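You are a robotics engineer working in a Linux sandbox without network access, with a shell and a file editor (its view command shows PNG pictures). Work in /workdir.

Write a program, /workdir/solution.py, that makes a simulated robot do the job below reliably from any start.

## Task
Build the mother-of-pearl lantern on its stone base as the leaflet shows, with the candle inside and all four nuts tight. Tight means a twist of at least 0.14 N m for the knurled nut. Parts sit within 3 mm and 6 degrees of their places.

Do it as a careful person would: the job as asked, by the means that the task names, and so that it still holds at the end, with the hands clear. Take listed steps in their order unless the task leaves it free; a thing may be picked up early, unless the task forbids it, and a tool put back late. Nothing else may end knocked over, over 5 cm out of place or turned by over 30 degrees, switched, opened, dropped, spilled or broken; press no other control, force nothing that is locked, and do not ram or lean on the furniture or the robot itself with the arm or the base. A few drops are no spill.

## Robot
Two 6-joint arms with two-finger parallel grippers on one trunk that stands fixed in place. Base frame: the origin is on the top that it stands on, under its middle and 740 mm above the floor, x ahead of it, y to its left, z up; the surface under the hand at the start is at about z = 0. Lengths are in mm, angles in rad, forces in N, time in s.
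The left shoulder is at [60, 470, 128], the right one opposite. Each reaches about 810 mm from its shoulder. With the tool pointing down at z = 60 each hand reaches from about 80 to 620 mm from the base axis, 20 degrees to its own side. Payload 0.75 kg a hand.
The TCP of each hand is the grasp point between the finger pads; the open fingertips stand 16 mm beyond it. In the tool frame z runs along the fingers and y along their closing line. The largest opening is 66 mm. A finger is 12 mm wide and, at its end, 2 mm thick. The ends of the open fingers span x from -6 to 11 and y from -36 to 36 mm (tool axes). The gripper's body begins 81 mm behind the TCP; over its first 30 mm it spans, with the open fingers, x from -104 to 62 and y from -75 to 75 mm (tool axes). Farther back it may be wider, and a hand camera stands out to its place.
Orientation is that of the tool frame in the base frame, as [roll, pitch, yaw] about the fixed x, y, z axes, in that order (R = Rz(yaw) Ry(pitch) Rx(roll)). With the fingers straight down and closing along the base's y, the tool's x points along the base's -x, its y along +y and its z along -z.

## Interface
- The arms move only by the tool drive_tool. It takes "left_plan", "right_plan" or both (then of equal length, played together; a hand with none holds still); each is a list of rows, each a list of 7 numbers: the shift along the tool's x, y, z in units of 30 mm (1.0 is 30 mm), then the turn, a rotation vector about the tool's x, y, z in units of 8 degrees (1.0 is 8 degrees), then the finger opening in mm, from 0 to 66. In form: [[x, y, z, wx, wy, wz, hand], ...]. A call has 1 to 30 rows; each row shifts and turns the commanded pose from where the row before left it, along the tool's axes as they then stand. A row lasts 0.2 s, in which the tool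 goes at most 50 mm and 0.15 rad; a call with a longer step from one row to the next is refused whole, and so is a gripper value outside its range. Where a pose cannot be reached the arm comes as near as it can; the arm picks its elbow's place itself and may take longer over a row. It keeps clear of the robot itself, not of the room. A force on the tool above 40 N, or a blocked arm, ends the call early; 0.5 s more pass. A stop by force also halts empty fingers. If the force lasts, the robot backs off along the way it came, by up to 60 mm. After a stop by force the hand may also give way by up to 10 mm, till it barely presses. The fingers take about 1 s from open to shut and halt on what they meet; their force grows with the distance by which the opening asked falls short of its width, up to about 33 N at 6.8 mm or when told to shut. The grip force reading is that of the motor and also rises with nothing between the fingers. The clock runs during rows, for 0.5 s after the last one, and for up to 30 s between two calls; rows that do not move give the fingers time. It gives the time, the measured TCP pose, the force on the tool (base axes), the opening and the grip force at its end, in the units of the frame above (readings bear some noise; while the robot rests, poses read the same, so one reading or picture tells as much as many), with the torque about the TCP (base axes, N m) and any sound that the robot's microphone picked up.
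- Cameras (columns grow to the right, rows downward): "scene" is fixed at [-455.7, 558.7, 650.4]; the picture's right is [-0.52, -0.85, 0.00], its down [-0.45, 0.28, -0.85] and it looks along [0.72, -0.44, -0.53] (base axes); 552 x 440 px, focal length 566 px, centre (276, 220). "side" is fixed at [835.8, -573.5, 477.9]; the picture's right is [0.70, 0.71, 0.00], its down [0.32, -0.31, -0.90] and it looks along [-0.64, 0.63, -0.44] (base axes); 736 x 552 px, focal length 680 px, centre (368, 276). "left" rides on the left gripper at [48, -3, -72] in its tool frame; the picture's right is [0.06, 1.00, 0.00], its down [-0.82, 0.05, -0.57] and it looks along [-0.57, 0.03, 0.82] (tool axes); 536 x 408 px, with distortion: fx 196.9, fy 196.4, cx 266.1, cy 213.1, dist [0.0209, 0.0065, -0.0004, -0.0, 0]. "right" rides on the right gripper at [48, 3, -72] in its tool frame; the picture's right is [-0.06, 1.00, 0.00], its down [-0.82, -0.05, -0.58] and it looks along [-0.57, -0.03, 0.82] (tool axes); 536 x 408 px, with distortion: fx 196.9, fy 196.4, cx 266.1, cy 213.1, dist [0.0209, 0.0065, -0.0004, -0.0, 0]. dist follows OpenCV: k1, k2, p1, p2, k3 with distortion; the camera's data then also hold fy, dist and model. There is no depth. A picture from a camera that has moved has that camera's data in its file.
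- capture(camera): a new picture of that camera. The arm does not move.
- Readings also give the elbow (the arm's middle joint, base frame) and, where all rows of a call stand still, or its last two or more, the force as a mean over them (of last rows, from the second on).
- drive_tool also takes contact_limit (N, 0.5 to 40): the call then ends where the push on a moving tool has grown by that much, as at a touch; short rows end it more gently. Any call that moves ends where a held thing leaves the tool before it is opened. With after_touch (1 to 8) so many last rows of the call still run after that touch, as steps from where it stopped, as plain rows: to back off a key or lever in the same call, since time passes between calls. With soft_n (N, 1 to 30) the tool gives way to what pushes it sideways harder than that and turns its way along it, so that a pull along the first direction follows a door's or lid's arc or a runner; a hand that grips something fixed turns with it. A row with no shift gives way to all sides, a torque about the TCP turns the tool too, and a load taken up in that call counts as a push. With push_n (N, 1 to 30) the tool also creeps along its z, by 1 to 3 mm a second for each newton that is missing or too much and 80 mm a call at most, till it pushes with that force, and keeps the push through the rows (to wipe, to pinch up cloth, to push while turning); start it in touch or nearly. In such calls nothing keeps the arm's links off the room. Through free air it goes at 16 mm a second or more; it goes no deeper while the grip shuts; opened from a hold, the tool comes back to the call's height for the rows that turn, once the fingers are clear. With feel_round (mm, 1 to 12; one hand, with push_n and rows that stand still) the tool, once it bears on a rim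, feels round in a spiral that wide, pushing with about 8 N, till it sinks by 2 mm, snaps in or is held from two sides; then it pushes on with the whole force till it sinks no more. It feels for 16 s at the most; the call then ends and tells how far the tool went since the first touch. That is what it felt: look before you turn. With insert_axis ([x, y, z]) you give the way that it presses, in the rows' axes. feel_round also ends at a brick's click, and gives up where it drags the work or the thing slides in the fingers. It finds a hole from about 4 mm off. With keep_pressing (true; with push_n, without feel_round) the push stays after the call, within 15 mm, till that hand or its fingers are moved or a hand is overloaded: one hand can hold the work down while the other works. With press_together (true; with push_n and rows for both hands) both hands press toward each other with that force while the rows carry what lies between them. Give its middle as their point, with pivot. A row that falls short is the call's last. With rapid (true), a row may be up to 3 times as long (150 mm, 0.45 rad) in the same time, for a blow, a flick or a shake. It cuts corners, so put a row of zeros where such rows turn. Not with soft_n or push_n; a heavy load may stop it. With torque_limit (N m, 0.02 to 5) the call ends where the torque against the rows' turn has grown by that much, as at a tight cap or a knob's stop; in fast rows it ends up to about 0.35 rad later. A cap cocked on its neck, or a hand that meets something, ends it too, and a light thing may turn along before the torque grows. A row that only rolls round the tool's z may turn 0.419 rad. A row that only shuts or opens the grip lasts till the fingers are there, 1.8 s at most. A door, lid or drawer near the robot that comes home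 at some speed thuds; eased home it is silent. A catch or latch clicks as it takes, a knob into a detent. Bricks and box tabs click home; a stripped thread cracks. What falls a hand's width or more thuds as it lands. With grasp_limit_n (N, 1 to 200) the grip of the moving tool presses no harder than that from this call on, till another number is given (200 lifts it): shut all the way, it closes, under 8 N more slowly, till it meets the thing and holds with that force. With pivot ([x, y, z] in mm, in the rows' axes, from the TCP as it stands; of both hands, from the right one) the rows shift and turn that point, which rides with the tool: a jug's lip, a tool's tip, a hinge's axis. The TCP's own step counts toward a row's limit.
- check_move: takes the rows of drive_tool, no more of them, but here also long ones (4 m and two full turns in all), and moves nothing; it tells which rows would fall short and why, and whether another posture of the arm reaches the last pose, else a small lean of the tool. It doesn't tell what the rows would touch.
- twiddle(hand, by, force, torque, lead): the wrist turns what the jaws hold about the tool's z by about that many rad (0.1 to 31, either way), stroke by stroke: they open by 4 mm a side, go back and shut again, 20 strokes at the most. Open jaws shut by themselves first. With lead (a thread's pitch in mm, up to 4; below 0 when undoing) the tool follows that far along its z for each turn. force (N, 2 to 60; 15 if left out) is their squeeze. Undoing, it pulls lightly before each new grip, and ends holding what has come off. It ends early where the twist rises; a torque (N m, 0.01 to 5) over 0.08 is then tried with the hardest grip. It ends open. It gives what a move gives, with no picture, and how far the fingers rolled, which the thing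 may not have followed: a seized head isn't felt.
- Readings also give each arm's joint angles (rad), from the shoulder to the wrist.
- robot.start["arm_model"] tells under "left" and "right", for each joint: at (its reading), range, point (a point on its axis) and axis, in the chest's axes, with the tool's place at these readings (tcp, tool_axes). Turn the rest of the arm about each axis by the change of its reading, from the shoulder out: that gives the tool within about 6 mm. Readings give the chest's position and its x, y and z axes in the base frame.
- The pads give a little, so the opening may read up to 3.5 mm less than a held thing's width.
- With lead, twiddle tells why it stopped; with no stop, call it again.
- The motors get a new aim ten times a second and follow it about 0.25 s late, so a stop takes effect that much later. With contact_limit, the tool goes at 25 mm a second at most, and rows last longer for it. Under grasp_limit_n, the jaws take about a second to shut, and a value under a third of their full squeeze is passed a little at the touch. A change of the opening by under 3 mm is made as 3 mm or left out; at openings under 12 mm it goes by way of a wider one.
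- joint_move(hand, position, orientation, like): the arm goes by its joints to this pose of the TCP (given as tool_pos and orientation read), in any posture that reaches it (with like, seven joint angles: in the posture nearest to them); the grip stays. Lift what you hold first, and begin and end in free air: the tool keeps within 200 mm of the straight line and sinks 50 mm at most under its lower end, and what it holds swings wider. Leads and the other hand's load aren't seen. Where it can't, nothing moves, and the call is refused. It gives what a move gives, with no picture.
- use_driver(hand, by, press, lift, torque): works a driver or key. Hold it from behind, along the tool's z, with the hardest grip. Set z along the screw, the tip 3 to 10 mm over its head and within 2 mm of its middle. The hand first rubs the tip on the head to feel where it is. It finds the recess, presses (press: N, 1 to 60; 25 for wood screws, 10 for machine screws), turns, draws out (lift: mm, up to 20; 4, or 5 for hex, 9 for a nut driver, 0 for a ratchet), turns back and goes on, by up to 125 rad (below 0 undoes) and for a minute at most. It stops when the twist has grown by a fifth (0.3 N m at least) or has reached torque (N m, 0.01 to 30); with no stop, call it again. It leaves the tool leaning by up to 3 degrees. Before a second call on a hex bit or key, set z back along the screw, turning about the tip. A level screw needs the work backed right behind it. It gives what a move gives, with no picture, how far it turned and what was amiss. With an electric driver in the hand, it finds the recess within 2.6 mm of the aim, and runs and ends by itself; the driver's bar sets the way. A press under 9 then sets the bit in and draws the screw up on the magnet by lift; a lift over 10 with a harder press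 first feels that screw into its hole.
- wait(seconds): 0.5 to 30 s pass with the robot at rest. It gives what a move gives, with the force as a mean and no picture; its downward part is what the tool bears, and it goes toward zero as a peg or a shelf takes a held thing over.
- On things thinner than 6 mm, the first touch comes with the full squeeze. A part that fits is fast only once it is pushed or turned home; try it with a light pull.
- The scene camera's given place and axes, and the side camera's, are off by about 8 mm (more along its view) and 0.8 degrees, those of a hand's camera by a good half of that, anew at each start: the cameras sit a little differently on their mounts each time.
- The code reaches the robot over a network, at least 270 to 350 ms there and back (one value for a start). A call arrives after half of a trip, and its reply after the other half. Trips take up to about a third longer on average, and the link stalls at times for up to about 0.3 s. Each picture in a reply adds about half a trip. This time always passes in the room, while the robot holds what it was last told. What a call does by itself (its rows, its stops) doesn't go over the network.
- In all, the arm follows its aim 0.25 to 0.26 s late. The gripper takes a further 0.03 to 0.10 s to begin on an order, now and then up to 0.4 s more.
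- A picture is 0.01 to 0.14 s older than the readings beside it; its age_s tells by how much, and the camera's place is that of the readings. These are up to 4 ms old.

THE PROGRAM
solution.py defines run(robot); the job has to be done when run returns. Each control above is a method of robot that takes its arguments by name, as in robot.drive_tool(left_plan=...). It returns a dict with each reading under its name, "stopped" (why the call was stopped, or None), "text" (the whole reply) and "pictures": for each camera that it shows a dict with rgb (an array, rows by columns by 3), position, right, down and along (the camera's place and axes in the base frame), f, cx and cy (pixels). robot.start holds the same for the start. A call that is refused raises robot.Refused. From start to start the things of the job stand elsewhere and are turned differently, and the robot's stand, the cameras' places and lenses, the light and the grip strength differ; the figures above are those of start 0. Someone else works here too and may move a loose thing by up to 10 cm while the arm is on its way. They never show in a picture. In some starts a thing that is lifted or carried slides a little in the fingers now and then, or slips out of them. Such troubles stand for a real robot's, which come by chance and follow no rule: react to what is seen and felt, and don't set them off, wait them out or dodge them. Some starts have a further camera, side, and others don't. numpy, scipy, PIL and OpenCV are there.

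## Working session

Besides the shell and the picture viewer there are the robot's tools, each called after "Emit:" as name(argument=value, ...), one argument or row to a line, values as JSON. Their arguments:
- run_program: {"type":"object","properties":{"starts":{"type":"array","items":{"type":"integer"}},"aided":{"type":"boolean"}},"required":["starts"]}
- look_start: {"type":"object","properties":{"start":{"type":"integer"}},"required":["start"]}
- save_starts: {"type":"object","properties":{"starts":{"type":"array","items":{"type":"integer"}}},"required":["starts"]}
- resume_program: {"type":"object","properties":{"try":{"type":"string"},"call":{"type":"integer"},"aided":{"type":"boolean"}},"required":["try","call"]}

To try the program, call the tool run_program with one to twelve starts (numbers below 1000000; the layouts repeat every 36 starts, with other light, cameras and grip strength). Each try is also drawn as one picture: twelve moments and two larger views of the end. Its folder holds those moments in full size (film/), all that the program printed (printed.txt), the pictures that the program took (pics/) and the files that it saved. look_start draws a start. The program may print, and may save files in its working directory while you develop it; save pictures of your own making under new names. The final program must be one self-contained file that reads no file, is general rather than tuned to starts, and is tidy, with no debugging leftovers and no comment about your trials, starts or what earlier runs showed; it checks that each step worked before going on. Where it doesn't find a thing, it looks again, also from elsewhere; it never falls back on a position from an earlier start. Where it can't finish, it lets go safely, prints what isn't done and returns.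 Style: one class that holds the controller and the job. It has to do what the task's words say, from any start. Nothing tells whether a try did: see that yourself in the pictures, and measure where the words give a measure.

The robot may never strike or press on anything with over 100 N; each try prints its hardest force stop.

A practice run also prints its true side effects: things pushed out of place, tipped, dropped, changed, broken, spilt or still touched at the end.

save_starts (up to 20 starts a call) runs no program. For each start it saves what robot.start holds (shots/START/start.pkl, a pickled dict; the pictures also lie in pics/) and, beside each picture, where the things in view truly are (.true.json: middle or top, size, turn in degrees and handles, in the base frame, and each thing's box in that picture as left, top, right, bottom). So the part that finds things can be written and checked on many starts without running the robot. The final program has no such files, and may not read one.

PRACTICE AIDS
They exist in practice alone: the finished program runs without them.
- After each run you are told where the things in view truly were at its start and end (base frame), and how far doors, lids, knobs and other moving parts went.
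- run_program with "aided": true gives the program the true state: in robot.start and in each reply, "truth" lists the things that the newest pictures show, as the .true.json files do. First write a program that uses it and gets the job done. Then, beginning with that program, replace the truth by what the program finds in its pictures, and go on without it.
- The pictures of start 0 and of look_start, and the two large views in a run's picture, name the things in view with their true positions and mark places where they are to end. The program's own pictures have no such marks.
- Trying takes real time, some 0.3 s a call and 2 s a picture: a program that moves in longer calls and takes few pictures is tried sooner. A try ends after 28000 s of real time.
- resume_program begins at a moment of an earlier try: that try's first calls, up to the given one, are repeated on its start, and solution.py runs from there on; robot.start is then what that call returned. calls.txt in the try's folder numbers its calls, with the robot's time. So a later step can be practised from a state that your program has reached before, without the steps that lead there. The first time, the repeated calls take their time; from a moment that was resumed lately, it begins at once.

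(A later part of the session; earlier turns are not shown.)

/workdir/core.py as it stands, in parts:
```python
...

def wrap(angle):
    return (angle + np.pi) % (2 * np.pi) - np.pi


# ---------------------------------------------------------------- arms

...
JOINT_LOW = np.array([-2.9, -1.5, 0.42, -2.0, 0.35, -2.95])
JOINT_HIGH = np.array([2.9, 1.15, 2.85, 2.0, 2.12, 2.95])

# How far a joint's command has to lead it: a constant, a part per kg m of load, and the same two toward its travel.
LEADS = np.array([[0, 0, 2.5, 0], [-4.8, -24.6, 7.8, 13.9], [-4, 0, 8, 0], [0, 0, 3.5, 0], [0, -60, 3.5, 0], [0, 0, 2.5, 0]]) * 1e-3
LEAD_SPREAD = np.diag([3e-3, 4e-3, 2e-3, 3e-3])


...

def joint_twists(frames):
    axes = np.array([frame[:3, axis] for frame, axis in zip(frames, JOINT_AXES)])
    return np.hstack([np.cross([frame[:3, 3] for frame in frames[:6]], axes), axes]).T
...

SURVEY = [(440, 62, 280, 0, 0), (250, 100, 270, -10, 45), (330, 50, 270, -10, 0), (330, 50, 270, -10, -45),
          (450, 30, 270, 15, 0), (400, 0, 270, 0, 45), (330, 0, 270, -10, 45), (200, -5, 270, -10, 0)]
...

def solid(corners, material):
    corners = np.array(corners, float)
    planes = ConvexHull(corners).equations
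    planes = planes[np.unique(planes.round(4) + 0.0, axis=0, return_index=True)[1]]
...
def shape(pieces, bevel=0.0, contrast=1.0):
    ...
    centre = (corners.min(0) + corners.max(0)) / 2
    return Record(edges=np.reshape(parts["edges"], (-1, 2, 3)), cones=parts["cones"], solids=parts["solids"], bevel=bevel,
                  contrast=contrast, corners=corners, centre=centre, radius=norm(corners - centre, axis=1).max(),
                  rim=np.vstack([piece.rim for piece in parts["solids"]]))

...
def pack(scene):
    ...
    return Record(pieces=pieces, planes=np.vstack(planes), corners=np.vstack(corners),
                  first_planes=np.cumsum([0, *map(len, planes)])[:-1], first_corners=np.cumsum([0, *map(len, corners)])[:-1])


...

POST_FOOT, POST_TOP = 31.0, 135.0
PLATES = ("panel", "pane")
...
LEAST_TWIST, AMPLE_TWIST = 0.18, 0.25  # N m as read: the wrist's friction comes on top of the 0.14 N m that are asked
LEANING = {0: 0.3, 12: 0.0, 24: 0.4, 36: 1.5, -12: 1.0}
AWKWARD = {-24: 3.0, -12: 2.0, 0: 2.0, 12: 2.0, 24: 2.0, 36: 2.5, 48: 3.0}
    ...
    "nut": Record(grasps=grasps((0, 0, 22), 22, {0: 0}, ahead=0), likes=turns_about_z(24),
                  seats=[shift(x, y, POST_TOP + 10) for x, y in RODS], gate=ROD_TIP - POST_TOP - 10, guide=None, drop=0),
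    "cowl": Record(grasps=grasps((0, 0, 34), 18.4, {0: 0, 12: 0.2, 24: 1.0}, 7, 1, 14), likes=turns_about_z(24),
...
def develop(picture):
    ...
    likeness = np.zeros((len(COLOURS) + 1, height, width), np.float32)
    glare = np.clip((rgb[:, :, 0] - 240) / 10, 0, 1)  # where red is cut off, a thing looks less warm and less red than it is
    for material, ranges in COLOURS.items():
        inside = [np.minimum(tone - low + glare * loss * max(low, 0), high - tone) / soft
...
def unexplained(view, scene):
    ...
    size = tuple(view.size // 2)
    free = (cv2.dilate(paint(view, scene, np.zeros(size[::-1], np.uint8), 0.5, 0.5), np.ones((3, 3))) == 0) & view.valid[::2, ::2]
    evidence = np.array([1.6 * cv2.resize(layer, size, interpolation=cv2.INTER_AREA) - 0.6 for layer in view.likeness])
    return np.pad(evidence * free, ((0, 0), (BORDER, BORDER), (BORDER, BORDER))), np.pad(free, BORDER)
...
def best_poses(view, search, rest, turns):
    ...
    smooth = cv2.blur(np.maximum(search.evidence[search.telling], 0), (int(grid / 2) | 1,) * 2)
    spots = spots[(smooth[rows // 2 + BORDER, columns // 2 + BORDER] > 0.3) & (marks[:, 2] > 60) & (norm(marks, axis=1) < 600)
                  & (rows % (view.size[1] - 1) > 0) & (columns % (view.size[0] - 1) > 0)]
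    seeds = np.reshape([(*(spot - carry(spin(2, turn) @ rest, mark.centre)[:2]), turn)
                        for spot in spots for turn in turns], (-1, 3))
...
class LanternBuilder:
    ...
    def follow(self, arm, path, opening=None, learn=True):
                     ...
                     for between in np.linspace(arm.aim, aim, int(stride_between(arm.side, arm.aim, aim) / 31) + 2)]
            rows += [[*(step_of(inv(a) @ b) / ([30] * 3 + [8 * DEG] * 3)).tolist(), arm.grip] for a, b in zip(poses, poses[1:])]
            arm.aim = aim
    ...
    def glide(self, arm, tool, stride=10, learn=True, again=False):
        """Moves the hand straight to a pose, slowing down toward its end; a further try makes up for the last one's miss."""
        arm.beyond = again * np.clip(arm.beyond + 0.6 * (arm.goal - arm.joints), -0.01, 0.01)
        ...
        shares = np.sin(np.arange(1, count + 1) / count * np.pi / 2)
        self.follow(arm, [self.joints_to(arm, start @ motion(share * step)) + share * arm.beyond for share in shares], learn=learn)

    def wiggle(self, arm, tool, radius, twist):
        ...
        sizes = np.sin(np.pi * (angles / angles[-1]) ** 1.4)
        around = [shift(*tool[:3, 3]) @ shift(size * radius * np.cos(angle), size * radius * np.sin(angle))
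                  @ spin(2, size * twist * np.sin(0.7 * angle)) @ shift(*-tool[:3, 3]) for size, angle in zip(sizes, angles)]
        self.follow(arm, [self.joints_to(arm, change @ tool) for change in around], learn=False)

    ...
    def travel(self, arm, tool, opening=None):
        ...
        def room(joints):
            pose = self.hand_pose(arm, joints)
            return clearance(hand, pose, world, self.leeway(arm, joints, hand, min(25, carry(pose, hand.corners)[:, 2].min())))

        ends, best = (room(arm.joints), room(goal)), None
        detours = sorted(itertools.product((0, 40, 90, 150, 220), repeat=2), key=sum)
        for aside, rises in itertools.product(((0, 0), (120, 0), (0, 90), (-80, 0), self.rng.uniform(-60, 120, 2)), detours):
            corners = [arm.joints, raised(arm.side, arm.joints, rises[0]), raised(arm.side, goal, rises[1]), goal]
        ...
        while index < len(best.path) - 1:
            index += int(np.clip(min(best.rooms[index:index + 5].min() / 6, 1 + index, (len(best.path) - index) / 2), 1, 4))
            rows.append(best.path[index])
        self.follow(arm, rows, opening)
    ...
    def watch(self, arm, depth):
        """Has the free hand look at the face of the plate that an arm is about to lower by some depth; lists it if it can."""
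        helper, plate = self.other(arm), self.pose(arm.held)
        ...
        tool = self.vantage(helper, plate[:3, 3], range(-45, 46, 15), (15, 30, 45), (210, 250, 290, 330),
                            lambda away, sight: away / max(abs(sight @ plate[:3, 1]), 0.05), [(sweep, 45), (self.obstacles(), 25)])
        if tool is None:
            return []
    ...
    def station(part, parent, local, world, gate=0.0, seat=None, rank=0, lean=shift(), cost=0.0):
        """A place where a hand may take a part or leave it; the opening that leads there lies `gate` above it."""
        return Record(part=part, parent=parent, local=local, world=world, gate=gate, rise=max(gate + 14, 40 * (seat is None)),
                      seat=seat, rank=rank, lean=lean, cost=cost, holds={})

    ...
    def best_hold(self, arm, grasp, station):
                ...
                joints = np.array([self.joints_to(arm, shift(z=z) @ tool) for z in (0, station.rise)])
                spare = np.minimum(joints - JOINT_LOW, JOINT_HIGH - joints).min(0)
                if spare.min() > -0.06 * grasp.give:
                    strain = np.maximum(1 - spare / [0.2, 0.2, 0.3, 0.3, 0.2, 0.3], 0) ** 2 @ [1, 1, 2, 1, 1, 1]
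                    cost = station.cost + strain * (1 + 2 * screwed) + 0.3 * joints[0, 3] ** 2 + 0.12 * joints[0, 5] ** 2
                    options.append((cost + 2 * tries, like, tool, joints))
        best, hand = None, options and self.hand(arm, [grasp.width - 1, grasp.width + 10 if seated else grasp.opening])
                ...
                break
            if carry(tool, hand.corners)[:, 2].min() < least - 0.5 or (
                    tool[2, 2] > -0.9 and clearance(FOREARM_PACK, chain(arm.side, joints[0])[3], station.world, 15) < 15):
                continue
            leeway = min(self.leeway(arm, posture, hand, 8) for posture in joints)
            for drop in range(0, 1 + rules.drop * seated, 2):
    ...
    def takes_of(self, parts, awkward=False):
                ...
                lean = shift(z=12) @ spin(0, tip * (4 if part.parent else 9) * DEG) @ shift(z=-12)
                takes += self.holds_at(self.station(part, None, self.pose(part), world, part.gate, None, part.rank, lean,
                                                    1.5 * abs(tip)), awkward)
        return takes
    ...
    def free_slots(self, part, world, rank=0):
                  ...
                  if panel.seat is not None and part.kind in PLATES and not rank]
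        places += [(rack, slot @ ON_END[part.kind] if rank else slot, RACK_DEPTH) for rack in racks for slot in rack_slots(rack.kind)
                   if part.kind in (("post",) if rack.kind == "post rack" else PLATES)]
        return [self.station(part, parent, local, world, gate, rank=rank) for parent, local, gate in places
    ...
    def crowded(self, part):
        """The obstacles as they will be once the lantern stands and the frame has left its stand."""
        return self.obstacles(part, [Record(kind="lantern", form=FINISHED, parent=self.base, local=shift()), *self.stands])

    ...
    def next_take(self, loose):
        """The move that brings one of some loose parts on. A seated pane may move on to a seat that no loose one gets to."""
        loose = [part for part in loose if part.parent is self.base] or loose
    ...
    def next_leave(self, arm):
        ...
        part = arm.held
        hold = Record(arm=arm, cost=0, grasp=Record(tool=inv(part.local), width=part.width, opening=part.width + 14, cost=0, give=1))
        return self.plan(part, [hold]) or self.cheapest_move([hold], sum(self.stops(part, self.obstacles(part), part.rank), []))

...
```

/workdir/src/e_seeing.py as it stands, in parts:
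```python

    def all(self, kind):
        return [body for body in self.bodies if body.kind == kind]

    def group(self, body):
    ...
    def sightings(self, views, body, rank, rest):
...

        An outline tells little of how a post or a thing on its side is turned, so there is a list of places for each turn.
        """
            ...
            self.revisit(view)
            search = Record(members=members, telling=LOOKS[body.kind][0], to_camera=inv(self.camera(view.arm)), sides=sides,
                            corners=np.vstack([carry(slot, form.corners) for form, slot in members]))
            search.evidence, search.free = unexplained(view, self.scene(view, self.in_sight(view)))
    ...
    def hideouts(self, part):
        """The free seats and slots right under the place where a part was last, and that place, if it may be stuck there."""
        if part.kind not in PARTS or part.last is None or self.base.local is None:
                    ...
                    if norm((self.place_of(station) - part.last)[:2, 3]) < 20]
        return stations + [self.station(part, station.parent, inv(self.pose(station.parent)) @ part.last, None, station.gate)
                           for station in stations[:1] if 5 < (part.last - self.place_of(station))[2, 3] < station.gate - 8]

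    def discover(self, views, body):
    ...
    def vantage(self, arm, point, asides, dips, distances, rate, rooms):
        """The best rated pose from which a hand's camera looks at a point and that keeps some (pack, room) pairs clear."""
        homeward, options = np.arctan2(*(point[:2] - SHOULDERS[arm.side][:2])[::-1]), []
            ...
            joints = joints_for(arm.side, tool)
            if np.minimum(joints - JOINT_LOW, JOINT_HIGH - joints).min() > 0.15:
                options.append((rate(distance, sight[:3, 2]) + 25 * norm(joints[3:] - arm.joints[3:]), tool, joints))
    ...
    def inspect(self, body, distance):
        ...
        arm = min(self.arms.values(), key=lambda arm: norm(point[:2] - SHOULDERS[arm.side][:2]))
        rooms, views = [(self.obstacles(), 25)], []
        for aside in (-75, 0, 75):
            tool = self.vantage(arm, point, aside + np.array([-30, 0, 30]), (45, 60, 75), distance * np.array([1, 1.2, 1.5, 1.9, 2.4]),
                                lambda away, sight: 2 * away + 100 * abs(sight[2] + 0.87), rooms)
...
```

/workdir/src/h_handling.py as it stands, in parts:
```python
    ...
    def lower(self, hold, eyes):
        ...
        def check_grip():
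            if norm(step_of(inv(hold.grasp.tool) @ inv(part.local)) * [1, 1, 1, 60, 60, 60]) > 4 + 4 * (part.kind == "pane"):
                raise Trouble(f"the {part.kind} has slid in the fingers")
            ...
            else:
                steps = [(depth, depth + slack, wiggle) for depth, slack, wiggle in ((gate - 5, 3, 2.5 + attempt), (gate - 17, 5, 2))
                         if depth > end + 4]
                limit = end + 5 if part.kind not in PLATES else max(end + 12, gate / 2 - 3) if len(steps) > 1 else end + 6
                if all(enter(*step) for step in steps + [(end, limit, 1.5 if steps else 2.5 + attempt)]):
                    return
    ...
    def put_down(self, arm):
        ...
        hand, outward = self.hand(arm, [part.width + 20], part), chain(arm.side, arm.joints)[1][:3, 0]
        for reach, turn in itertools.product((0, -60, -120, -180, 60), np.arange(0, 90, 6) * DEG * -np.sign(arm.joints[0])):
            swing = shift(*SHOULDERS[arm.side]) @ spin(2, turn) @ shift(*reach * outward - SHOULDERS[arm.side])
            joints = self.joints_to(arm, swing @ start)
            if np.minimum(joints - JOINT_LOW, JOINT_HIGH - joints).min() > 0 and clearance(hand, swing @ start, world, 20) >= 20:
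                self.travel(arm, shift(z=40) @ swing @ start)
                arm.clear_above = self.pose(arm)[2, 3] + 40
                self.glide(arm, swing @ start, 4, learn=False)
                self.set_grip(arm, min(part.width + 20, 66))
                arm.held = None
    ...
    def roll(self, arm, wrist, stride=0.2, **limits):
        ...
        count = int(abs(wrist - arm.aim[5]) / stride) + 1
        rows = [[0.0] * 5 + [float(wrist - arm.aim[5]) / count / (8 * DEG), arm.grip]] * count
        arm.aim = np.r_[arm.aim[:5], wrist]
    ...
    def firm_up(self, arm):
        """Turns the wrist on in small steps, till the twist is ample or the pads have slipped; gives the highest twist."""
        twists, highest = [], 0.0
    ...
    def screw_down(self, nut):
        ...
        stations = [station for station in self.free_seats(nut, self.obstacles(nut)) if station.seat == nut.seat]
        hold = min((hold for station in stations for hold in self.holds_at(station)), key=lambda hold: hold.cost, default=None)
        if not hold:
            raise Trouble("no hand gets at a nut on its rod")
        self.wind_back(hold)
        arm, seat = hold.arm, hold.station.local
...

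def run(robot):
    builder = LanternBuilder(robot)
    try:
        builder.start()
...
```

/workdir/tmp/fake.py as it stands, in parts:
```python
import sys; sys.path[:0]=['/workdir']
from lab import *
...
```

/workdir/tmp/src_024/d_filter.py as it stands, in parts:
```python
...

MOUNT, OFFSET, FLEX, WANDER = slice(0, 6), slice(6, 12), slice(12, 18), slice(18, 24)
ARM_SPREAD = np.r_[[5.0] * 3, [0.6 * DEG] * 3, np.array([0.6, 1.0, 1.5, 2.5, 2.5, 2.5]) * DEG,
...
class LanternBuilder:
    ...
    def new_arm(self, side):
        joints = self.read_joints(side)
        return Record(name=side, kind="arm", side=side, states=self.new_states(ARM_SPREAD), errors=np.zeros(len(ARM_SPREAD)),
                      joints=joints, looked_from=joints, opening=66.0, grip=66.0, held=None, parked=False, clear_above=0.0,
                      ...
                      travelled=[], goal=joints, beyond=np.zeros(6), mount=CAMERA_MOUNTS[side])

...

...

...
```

```bash
cd /workdir && python mk.py core && cp -r src tmp/src_025 && python tmp/disc4.py > tmp/disc4.ref && python tmp/fake.py 149 148 > tmp/fake.ref; cat > tmp/tidy1.py <<'EOF'
import sys; sys.path.insert(0,'/workdir')
from sub import sub
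sub('a','''def wrap(angle):
    return (angle + np.pi) % (2 * np.pi) - np.pi


''','')
sub('a','''LEADS = np.array([[0, 0, 2.5, 0], [-4.8, -24.6, 7.8, 13.9], [-4, 0, 8, 0], [0, 0, 3.5, 0], [0, -60, 3.5, 0], [0, 0, 2.5, 0]]) * 1e-3
''','''LEADS = np.array([[0, 0, 2.5, 0], [-4.8, -24.6, 7.8, 13.9], [-4, 0, 8, 0],
                  [0, 0, 3.5, 0], [0, -60, 3.5, 0], [0, 0, 2.5, 0]]) * 1e-3
''')
sub('a','''def joint_twists(frames):
''','''def room_to_limits(joints):
    return np.minimum(joints - JOINT_LOW, JOINT_HIGH - joints)


def joint_twists(frames):
    """The motion of the tool per radian of each joint, one column a joint."""
''')
sub('e','np.minimum(joints - JOINT_LOW, JOINT_HIGH - joints).min()','room_to_limits(joints).min()')
sub('g','np.minimum(joints - JOINT_LOW, JOINT_HIGH - joints).min(0)','room_to_limits(joints).min(0)')
sub('h','np.minimum(joints - JOINT_LOW, JOINT_HIGH - joints).min()','room_to_limits(joints).min()')
sub('a','''SURVEY = [''','''# Outward poses: from where a hand looks over the table, and where it waits.
SURVEY = [''')
sub('b','''def solid(corners, material):
''','''def solid(corners, material):
    """A convex body, with points along its rims."""
''')
sub('b','''    return Record(edges=np.reshape(parts["edges"], (-1, 2, 3)), cones=parts["cones"], solids=parts["solids"], bevel=bevel,
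                  contrast=contrast, corners=corners, centre=centre, radius=norm(corners - centre, axis=1).max(),
                  rim=np.vstack([piece.rim for piece in parts["solids"]]))''','''    return Record(edges=np.reshape(parts["edges"], (-1, 2, 3)), cones=parts["cones"], solids=parts["solids"],
                  bevel=bevel, contrast=contrast, corners=corners, centre=centre,
                  radius=norm(corners - centre, axis=1).max())''')
sub('b','''                  first_planes=np.cumsum([0, *map(len, planes)])[:-1], first_corners=np.cumsum([0, *map(len, corners)])[:-1])''','''                  first_planes=np.cumsum([0, *map(len, planes)])[:-1],
                  first_corners=np.cumsum([0, *map(len, corners)])[:-1])''')
sub('b','''                  seats=[shift(x, y, POST_TOP + 10) for x, y in RODS], gate=ROD_TIP - POST_TOP - 10, guide=None, drop=0),''','''                  seats=[shift(x, y, FRAME_TOP) for x, y in RODS], gate=ROD_TIP - FRAME_TOP, guide=None, drop=0),''')
sub('b','POST_FOOT, POST_TOP = 31.0, 135.0','POST_FOOT, POST_TOP, FRAME_TOP = 31.0, 135.0, 145.0')
sub('b','''LEANING = {''','''
# The tilts of the hand (degrees) that may be used on a part, each with its cost.
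LEANING = {''')
sub('c','''    glare = np.clip((rgb[:, :, 0] - 240) / 10, 0, 1)  # where red is cut off, a thing looks less warm and less red than it is
''','''    # Where red is cut off, a thing looks less warm and less red than it is.
    glare = np.clip((rgb[:, :, 0] - 240) / 10, 0, 1)
''')
sub('c','''    free = (cv2.dilate(paint(view, scene, np.zeros(size[::-1], np.uint8), 0.5, 0.5), np.ones((3, 3))) == 0) & view.valid[::2, ::2]
''','''    drawn = paint(view, scene, np.zeros(size[::-1], np.uint8), 0.5, 0.5)
    free = (cv2.dilate(drawn, np.ones((3, 3))) == 0) & view.valid[::2, ::2]
''')
sub('c','''    spots = spots[(smooth[rows // 2 + BORDER, columns // 2 + BORDER] > 0.3) & (marks[:, 2] > 60) & (norm(marks, axis=1) < 600)
                  & (rows % (view.size[1] - 1) > 0) & (columns % (view.size[0] - 1) > 0)]
''','''    inside = (rows % (view.size[1] - 1) > 0) & (columns % (view.size[0] - 1) > 0)
    near = (marks[:, 2] > 60) & (norm(marks, axis=1) < 600)
    spots = spots[inside & near & (smooth[rows // 2 + BORDER, columns // 2 + BORDER] > 0.3)]
''')
sub('d','''        return Record(name=side, kind="arm", side=side, states=self.new_states(ARM_SPREAD), errors=np.zeros(len(ARM_SPREAD)),
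                      joints=joints, looked_from=joints, opening=66.0, grip=66.0, held=None, parked=False, clear_above=0.0,
                      aim=None, way=np.zeros(6), leads=LEADS.copy(), lead_doubt=np.array([LEAD_SPREAD ** 2] * 6),
                      travelled=[], goal=joints, beyond=np.zeros(6), mount=CAMERA_MOUNTS[side])
''','''        return Record(
            kind="arm", side=side, mount=CAMERA_MOUNTS[side],
            states=self.new_states(ARM_SPREAD), errors=np.zeros(len(ARM_SPREAD)),
            joints=joints, looked_from=joints,  # as read now, and at the last picture
            goal=joints, beyond=np.zeros(6), aim=None,  # where the joints should go, a correction, and their command
            way=np.zeros(6), travelled=[],  # the direction in which each joint last went, and those that went far
            leads=LEADS.copy(), lead_doubt=np.array([LEAD_SPREAD ** 2] * 6),
            opening=66.0, grip=66.0, held=None,  # the opening as read and as asked, and the part between the fingers
            parked=False, clear_above=0.0)  # the height at which the hand is out from among the things
''')
sub('d','''        self.bodies.append(Record(name=f"{kind} {len(self.all(kind)) + 1}", kind=kind, form=SHAPES[kind], parent=None, local=None,
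                                  states=self.new_states(np.zeros(6)), share=None, group_share=None, seat=None, last=None,
                                  width=0, gate=0.0, rank=0, regrip=False, handled=0, tried=[], slack=False))
''','''        self.bodies.append(Record(
            kind=kind, number=len(self.all(kind)) + 1, form=SHAPES[kind], states=self.new_states(np.zeros(6)),
            name=f"{kind} {len(self.all(kind)) + 1}",  # DEV
            parent=None, local=None, last=None,  # what carries it, its pose on that, and its pose when it was lost
            share=None, group_share=None,  # how much of its edges the last picture showed, and with its load
            seat=None, gate=0.0, rank=0, slack=False,  # how it rests; a slack nut is on its rod but not yet tight
            width=0, regrip=False, handled=0, tried=[]))
''')
sub('d','''        return [Record(kind="finger", form=form, parent=arm, local=shift(y=sign * half)) for sign, form in FINGERS.items()]''','''        return [Record(kind="finger", form=FINGERS[sign], parent=arm, local=shift(y=sign * half)) for sign in FINGERS]''')
sub('d','''        gain = np.c_[np.einsum("ni,nik->nk", np.c_[pull, np.cross(points, pull)], roots[owner]), (pull * plays[seen]).sum(1)]
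        spread = float(np.percentile(norm(gain, axis=1), 90))
        return Record(owner=owner, places=places, normals=normals, sides=sides[:, seen], weights=weights, gain=gain, spread=spread)
''','''        gain = np.einsum("ni,nik->nk", np.c_[pull, np.cross(points, pull)], roots[owner])
        gain = np.c_[gain, (pull * plays[seen]).sum(1)]
        return Record(owner=owner, places=places, normals=normals, sides=sides[:, seen], weights=weights, gain=gain,
                      spread=float(np.percentile(norm(gain, axis=1), 90)))
''')
sub('d','''MOUNT, OFFSET, FLEX, WANDER =''','''# An arm's errors: its camera's mount and, for each joint, a fixed offset, flex under load and a passing part.
MOUNT, OFFSET, FLEX, WANDER =''')
sub('e','''

    def all(self, kind):''','''
    def all(self, kind):''') if open('/workdir/src/e_seeing.py').read().startswith('\n\n') else None
sub('e','''        An outline tells little of how a post or a thing on its side is turned, so there is a list of places for each turn.''','''        An outline tells little of how a post or a thing on its side is turned, so each turn has its list of places.''')
sub('e','''            search = Record(members=members, telling=LOOKS[body.kind][0], to_camera=inv(self.camera(view.arm)), sides=sides,
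                            corners=np.vstack([carry(slot, form.corners) for form, slot in members]))''','''            search = Record(members=members, telling=LOOKS[body.kind][0], to_camera=inv(self.camera(view.arm)),
                            sides=sides, corners=np.vstack([carry(slot, form.corners) for form, slot in members]))''')
sub('e','''        """The free seats and slots right under the place where a part was last, and that place, if it may be stuck there."""''','''        """The free seats and slots right under a part's last place, and that place, if the part may be stuck there."""''')
sub('e','''        return stations + [self.station(part, station.parent, inv(self.pose(station.parent)) @ part.last, None, station.gate)
                           for station in stations[:1] if 5 < (part.last - self.place_of(station))[2, 3] < station.gate - 8]
''','''        if stations and 5 < (part.last - self.place_of(stations[0]))[2, 3] < stations[0].gate - 8:
            parent = stations[0].parent
            stations.append(self.station(part, parent, inv(self.pose(parent)) @ part.last, None, stations[0].gate))
        return stations
''')
sub('e','''        """The best rated pose from which a hand's camera looks at a point and that keeps some (pack, room) pairs clear."""''','''        """The best rated pose from which a hand's camera looks at a point, keeping clear of some (pack, room) pairs."""''')
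sub('e','''        rooms, views = [(self.obstacles(), 25)], []
''','''        rooms, distances, views = [(self.obstacles(), 25)], distance * np.array([1, 1.2, 1.5, 1.9, 2.4]), []
''')
sub('e','''(45, 60, 75), distance * np.array([1, 1.2, 1.5, 1.9, 2.4]),''','''(45, 60, 75), distances,''')
sub('f','''            rows += [[*(step_of(inv(a) @ b) / ([30] * 3 + [8 * DEG] * 3)).tolist(), arm.grip] for a, b in zip(poses, poses[1:])]''','''            rows += [[*(step_of(inv(a) @ b) / ROW_UNITS).tolist(), arm.grip] for a, b in zip(poses, poses[1:])]''')
sub('h','''float(wrist - arm.aim[5]) / count / (8 * DEG), arm.grip]''','''float((wrist - arm.aim[5]) / count / ROW_UNITS[5]), arm.grip]''')
sub('a','''JOINT_HIGH = np.array([2.9, 1.15, 2.85, 2.0, 2.12, 2.95])
''','''JOINT_HIGH = np.array([2.9, 1.15, 2.85, 2.0, 2.12, 2.95])
ROW_UNITS = np.array([30, 30, 30, 8 * DEG, 8 * DEG, 8 * DEG])
''')
sub('f','''        """Moves the hand straight to a pose, slowing down toward its end; a further try makes up for the last one's miss."""''','''        """Moves the hand straight to a pose, slowing toward its end; a further try makes up for the last one's miss."""''')
sub('f','''        self.follow(arm, [self.joints_to(arm, start @ motion(share * step)) + share * arm.beyond for share in shares], learn=learn)''','''        path = [self.joints_to(arm, start @ motion(share * step)) + share * arm.beyond for share in shares]
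        self.follow(arm, path, learn=learn)''')
sub('f','''        around = [shift(*tool[:3, 3]) @ shift(size * radius * np.cos(angle), size * radius * np.sin(angle))
                  @ spin(2, size * twist * np.sin(0.7 * angle)) @ shift(*-tool[:3, 3]) for size, angle in zip(sizes, angles)]
        self.follow(arm, [self.joints_to(arm, change @ tool) for change in around], learn=False)''','''        changes = [shift(size * radius * np.cos(angle), size * radius * np.sin(angle))
                   @ spin(2, size * twist * np.sin(0.7 * angle)) for size, angle in zip(sizes, angles)]
        centre = shift(*tool[:3, 3])
        self.follow(arm, [self.joints_to(arm, centre @ change @ inv(centre) @ tool) for change in changes], learn=False)''')
sub('f','''            return clearance(hand, pose, world, self.leeway(arm, joints, hand, min(25, carry(pose, hand.corners)[:, 2].min())))''','''            height = carry(pose, hand.corners)[:, 2].min()
            return clearance(hand, pose, world, self.leeway(arm, joints, hand, min(25, height)))''')
sub('f','''        detours = sorted(itertools.product((0, 40, 90, 150, 220), repeat=2), key=sum)
        for aside, rises in itertools.product(((0, 0), (120, 0), (0, 90), (-80, 0), self.rng.uniform(-60, 120, 2)), detours):''','''        asides = (0, 0), (120, 0), (0, 90), (-80, 0), self.rng.uniform(-60, 120, 2)
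        detours = sorted(itertools.product((0, 40, 90, 150, 220), repeat=2), key=sum)
        for aside, rises in itertools.product(asides, detours):''')
sub('f','''            index += int(np.clip(min(best.rooms[index:index + 5].min() / 6, 1 + index, (len(best.path) - index) / 2), 1, 4))
''','''            pace = min(best.rooms[index:index + 5].min() / 6, 1 + index, (len(best.path) - index) / 2)
            index += int(np.clip(pace, 1, 4))
''')
sub('f','''        """Has the free hand look at the face of the plate that an arm is about to lower by some depth; lists it if it can."""''','''        """Has the free hand look at the plate that an arm is about to lower by some depth; lists that hand if it can."""''')
sub('f','''                            lambda away, sight: away / max(abs(sight @ plate[:3, 1]), 0.05), [(sweep, 45), (self.obstacles(), 25)])''','''                            lambda away, sight: away / max(abs(sight @ plate[:3, 1]), 0.05),
                            [(sweep, 45), (self.obstacles(), 25)])''')
sub('g','''        return Record(part=part, parent=parent, local=local, world=world, gate=gate, rise=max(gate + 14, 40 * (seat is None)),
                      seat=seat, rank=rank, lean=lean, cost=cost, holds={})''','''        return Record(part=part, parent=parent, local=local, world=world, gate=gate, seat=seat, rank=rank, lean=lean,
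                      rise=max(gate + 14, 40 * (seat is None)), cost=cost, holds={})''')
sub('g','''                    cost = station.cost + strain * (1 + 2 * screwed) + 0.3 * joints[0, 3] ** 2 + 0.12 * joints[0, 5] ** 2
                    options.append((cost + 2 * tries, like, tool, joints))''','''                    strain = strain * (1 + 2 * screwed) + 0.3 * joints[0, 3] ** 2 + 0.12 * joints[0, 5] ** 2
                    options.append((station.cost + strain + 2 * tries, like, tool, joints))''')
sub('g','''            if carry(tool, hand.corners)[:, 2].min() < least - 0.5 or (
                    tool[2, 2] > -0.9 and clearance(FOREARM_PACK, chain(arm.side, joints[0])[3], station.world, 15) < 15):
                continue
''','''            if carry(tool, hand.corners)[:, 2].min() < least - 0.5:
                continue
            if tool[2, 2] > -0.9 and clearance(FOREARM_PACK, chain(arm.side, joints[0])[3], station.world, 15) < 15:
                continue
''')
sub('g','''                takes += self.holds_at(self.station(part, None, self.pose(part), world, part.gate, None, part.rank, lean,
                                                    1.5 * abs(tip)), awkward)''','''                here = self.station(part, None, self.pose(part), world, part.gate, None, part.rank, lean, 1.5 * abs(tip))
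                takes += self.holds_at(here, awkward)''')
sub('g','''        places += [(rack, slot @ ON_END[part.kind] if rank else slot, RACK_DEPTH) for rack in racks for slot in rack_slots(rack.kind)
                   if part.kind in (("post",) if rack.kind == "post rack" else PLATES)]''','''        places += [(rack, slot @ ON_END[part.kind] if rank else slot, RACK_DEPTH) for rack in racks
                   if part.kind in (("post",) if rack.kind == "post rack" else PLATES) for slot in rack_slots(rack.kind)]''')
sub('g','''        return self.obstacles(part, [Record(kind="lantern", form=FINISHED, parent=self.base, local=shift()), *self.stands])''','''        lantern = Record(kind="lantern", form=FINISHED, parent=self.base, local=shift())
        return self.obstacles(part, [lantern, *self.stands])''')
sub('g','''        """The move that brings one of some loose parts on. A seated pane may move on to a seat that no loose one gets to."""''','''        """The move that brings one of some loose parts on; a seated pane may move to a seat that no loose one gets to."""''')
sub('g','''        hold = Record(arm=arm, cost=0, grasp=Record(tool=inv(part.local), width=part.width, opening=part.width + 14, cost=0, give=1))
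        return self.plan(part, [hold]) or self.cheapest_move([hold], sum(self.stops(part, self.obstacles(part), part.rank), []))''','''        grasp = Record(tool=inv(part.local), width=part.width, opening=part.width + 14, cost=0, give=1)
        takes = [Record(arm=arm, grasp=grasp, cost=0)]
        return (self.plan(part, takes)
                or self.cheapest_move(takes, sum(self.stops(part, self.obstacles(part), part.rank), [])))''')
sub('h','''            if norm(step_of(inv(hold.grasp.tool) @ inv(part.local)) * [1, 1, 1, 60, 60, 60]) > 4 + 4 * (part.kind == "pane"):''','''            slide = step_of(inv(part.local @ hold.grasp.tool)) * [1, 1, 1, 60, 60, 60]
            if norm(slide) > (8 if part.kind == "pane" else 4):''')
sub('h','''                steps = [(depth, depth + slack, wiggle) for depth, slack, wiggle in ((gate - 5, 3, 2.5 + attempt), (gate - 17, 5, 2))
                         if depth > end + 4]
                limit = end + 5 if part.kind not in PLATES else max(end + 12, gate / 2 - 3) if len(steps) > 1 else end + 6
''','''                steps = [(gate - 5, gate - 2, 2.5 + attempt), (gate - 17, gate - 12, 2)]
                steps = [step for step in steps if step[0] > end + 4]
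                limit = end + 5
                if part.kind in PLATES:
                    limit = max(end + 12, gate / 2 - 3) if len(steps) > 1 else end + 6
''')
sub('h','''        for reach, turn in itertools.product((0, -60, -120, -180, 60), np.arange(0, 90, 6) * DEG * -np.sign(arm.joints[0])):
            swing = shift(*SHOULDERS[arm.side]) @ spin(2, turn) @ shift(*reach * outward - SHOULDERS[arm.side])
            joints = self.joints_to(arm, swing @ start)
            if room_to_limits(joints).min() > 0 and clearance(hand, swing @ start, world, 20) >= 20:
                self.travel(arm, shift(z=40) @ swing @ start)
                arm.clear_above = self.pose(arm)[2, 3] + 40
                self.glide(arm, swing @ start, 4, learn=False)
''','''        turns = np.arange(0, 90, 6) * DEG * -np.sign(arm.joints[0])
        for reach, turn in itertools.product((0, -60, -120, -180, 60), turns):
            tool = shift(*SHOULDERS[arm.side]) @ spin(2, turn) @ shift(*reach * outward - SHOULDERS[arm.side]) @ start
            if room_to_limits(self.joints_to(arm, tool)).min() > 0 and clearance(hand, tool, world, 20) >= 20:
                self.travel(arm, shift(z=40) @ tool)
                arm.clear_above = self.pose(arm)[2, 3] + 40
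                self.glide(arm, tool, 4, learn=False)
''')
sub('h','''        """Turns the wrist on in small steps, till the twist is ample or the pads have slipped; gives the highest twist."""''','''        """Turns the wrist on in small steps, till the twist is ample or the pads slip; gives the highest twist."""''')
sub('h','''        hold = min((hold for station in stations for hold in self.holds_at(station)), key=lambda hold: hold.cost, default=None)
        if not hold:
            raise Trouble("no hand gets at a nut on its rod")
''','''        holds = [hold for station in stations for hold in self.holds_at(station)]
        if not holds:
            raise Trouble("no hand gets at a nut on its rod")
        hold = min(holds, key=lambda hold: hold.cost)
''')
sub('h','''def run(robot):
''','''def run(robot):
    """Does the whole job."""
''')
EOF
python tmp/tidy1.py; head -c 80 src/e_seeing.py | od -c | head -3; tail -c 40 src/d_filter.py | od -c; grep -n "\.rim" src/*.py | cut -c1-140
```

```text
0000000  \n                   d   e   f       a   l   l   (   s   e   l
0000020   f   ,       k   i   n   d   )   :  \n                        
0000040           r   e   t   u   r   n       [   b   o   d   y       f
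0000000   c   o   v   a   r   i   a   n   c   e   .   T   )       /    
0000020   2  \n                                   r   e   t   u   r   n
0000040       s   h   a   r   e  \n  \n
0000050
src/b_shapes.py:224:    pieces = [Record(planes=piece.planes @ inv(pose), corners=carry(pose, piece.corners), rim=carry(pose, piece.rim))
src/b_shapes.py:252:        near = min(heights(own.planes, back, other.rim).max(0).min(), heights(other.planes, pose, own.rim).max(0).min())
src/c_pictures.py:72:                corners = carry(pose, piece.rim)
```

```bash
cd /workdir && ls && wc -l src/* && tail -5 src/d_filter.py && head -5 src/e_seeing.py && grep -n "number" src/*.py
```

```text
boot.py
boot2.py
boot3.py
carve.py
core.py
dev.py
exp.py
geo0.py
kin0.py
kin1.py
lab.py
lg.sh
lib0.py
mk.py
mkres.py
mv.py
ov.py
pics
runs
shots
show.py
solution.py
src
start0
sub.py
tmp
util.py
vis0.py
  149 src/a_geometry.py
  327 src/b_shapes.py
  214 src/c_pictures.py
  219 src/d_filter.py
  207 src/e_seeing.py
  190 src/f_motion.py
  181 src/g_planning.py
  369 src/h_handling.py
 1856 total
        else:
            self.covariance -= spill @ (np.eye(len(sizes)) - inv(match.certainty)[:-1, :-1]) @ spill.T
            self.covariance = (self.covariance + self.covariance.T) / 2
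        return share


    def all(self, kind):
        return [body for body in self.bodies if body.kind == kind]

    def group(self, body):
src/d_filter.py:55:            kind=kind, number=len(self.all(kind)) + 1, form=SHAPES[kind], states=self.new_states(np.zeros(6)),
```

```bash
cd /workdir && cat mk.py && cat sub.py && cat dev.py 2>/dev/null | head -100
```

```text
"""mk.py [dev|final] [extra file]: joins src/*.py into solution.py"""
import sys,glob,re
mode=sys.argv[1] if len(sys.argv)>1 else 'dev'
src=''.join(open(f).read() for f in sorted(glob.glob('/workdir/src/[a-z]_*.py')))
if mode=='final':
    src=''.join(l for l in src.splitlines(True) if not l.rstrip().endswith('# DEV'))
    open('/workdir/solution.py','w').write(src)
else:
    open('/workdir/core.py','w').write(src)
    if mode=='dev':
        extra=''.join(open(f).read() for f in sys.argv[2:])
        open('/workdir/solution.py','w').write(src+open('/workdir/dev.py').read()+extra)
def sub(f,a,b):
    f=f if '/' in f or f.endswith('.py') else __import__('glob').glob(f'/workdir/src/{f}_*.py')[0]
    s=open(f).read(); assert s.count(a)==1,(f,s.count(a),a); open(f,'w').write(s.replace(a,b))


# ---- development only ----
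import pickle as _pickle, time as _time, os as _os, traceback as _tb
np.set_printoptions(suppress=True, linewidth=200, precision=2)
class _Recorder:
    def __init__(self, robot):
        self._r = robot; self.Refused = robot.Refused; self.start = robot.start; self.calls = []; self.n0 = 0
    def __getattr__(self, name):
        def call(**kw):
            try:
                out = getattr(self._r, name)(**kw)
            except self.Refused as e:
                self.calls.append((name, kw, 'REFUSED ' + str(e))); raise
            slim = dict(out); slim['pictures'] = {c: {k: v for k, v in p.items() if k != 'rgb'} for c, p in out.get('pictures', {}).items()}
            self.calls.append((name, kw, slim))
            return out
        return call
_moves = []
def _n(s): return s.robot.n0 + len(s.robot.calls)
def _note(s, *a): print('%4d' % _n(s), *a, flush=True)
def _trace(s, view, bodies, edges, match, share):
    if not hasattr(view, 'marks'): view.marks = {}
    view.marks[getattr(bodies[0], 'name', 'f')] = (edges.places, match.support, share)
def _keep(s, view):
    im = cv2.resize(np.clip(view.rgb[:, :, ::-1], 0, 255).astype(np.uint8), None, fx=2, fy=2, interpolation=cv2.INTER_CUBIC)
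    for places, support, share in getattr(view, 'marks', {}).values():
        for (u, v), g in zip(places, support):
            col = (255, 0, 255) if share < 0.25 else (0, 255, 0) if g > 0.3 else (0, 200, 255) if g > 0.1 else (0, 0, 255)
            cv2.circle(im, (int(((u + .5) * 2 - .5) * 16), int(((v + .5) * 2 - .5) * 16)), 18, col, -1, cv2.LINE_AA, 4)
    cv2.imwrite('o%04d.jpg' % _n(s), im, [cv2.IMWRITE_JPEG_QUALITY, 80])
def _tally(s, arm, start, path, learn):
    _moves.append(dict(n=_n(s), side=arm.side, start=start, path=np.array(path), end=arm.joints, aim=arm.aim, way=arm.way, leads=arm.leads.copy(), learn=learn, held=arm.held and arm.held.kind))
def _show(s, T):
    d = step_of(T); return '(%.1f %.1f %.1f | %.1f %.1f %.1f)' % (*d[:3], *(d[3:] / DEG))
def _describe(s, h):
    s.note('LEAVE' if h.arm.held else 'TAKE', (h.arm.held or h.station.part).name, h.arm.side, 'tilt %.0f' % np.degrees(np.arctan2(h.grasp.tool[0, 2], -h.grasp.tool[2, 2])),
           '%s seat %s q %s cost %.1f drop %d' % (s.place_of(h.station)[:3, 3].round(), h.station.seat, s.joints_to(h.arm, s.place_of(h.station) @ h.like @ h.grasp.tool).round(2), h.cost, h.drop))
def _checkpoint(s, kind):
    d = {k: v for k, v in s.__dict__.items() if k != 'robot'}
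    _pickle.dump(d, open('ck%04d.pkl' % _n(s), 'wb'))
for _k, _v in dict(note=_note, trace=_trace, keep=_keep, tally=_tally, show=_show, describe=_describe, checkpoint=_checkpoint).items(): setattr(LanternBuilder, _k, _v)
def _resume(robot, path):
    s = LanternBuilder.__new__(LanternBuilder); s.__dict__.update(_pickle.load(open(path, 'rb'))); s.robot = robot
    robot.n0 = int(path[-8:-4])
    for b in s.bodies: b.form = SHAPES[b.kind]; b.__dict__.setdefault('slack', False); b.__dict__.setdefault('rank', 0); b.__dict__.setdefault('tried', [])
    s.__dict__.setdefault('middle',s.base.local[1,3]); s.__dict__.setdefault('middle_doubt',0)
    for a in s.arms.values(): a.__dict__.setdefault('goal',a.joints); a.__dict__.setdefault('beyond',np.zeros(6))
    s.__dict__.setdefault('stands', []); s.__dict__.setdefault('setbacks', 0)
    return s
_run = run
def main(robot): _run(robot)
def run(robot):
    rec = _Recorder(robot)
    try:
        main(rec)
    except Exception:
        print(_tb.format_exc()[-400:])
    finally:
        _pickle.dump((robot.start, rec.calls), open('calls.pkl', 'wb')); _pickle.dump(_moves, open('moves.pkl', 'wb'))
        print('calls', len(rec.calls), 'cpu %.0f' % _time.process_time(), ' ' * 1500)
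```

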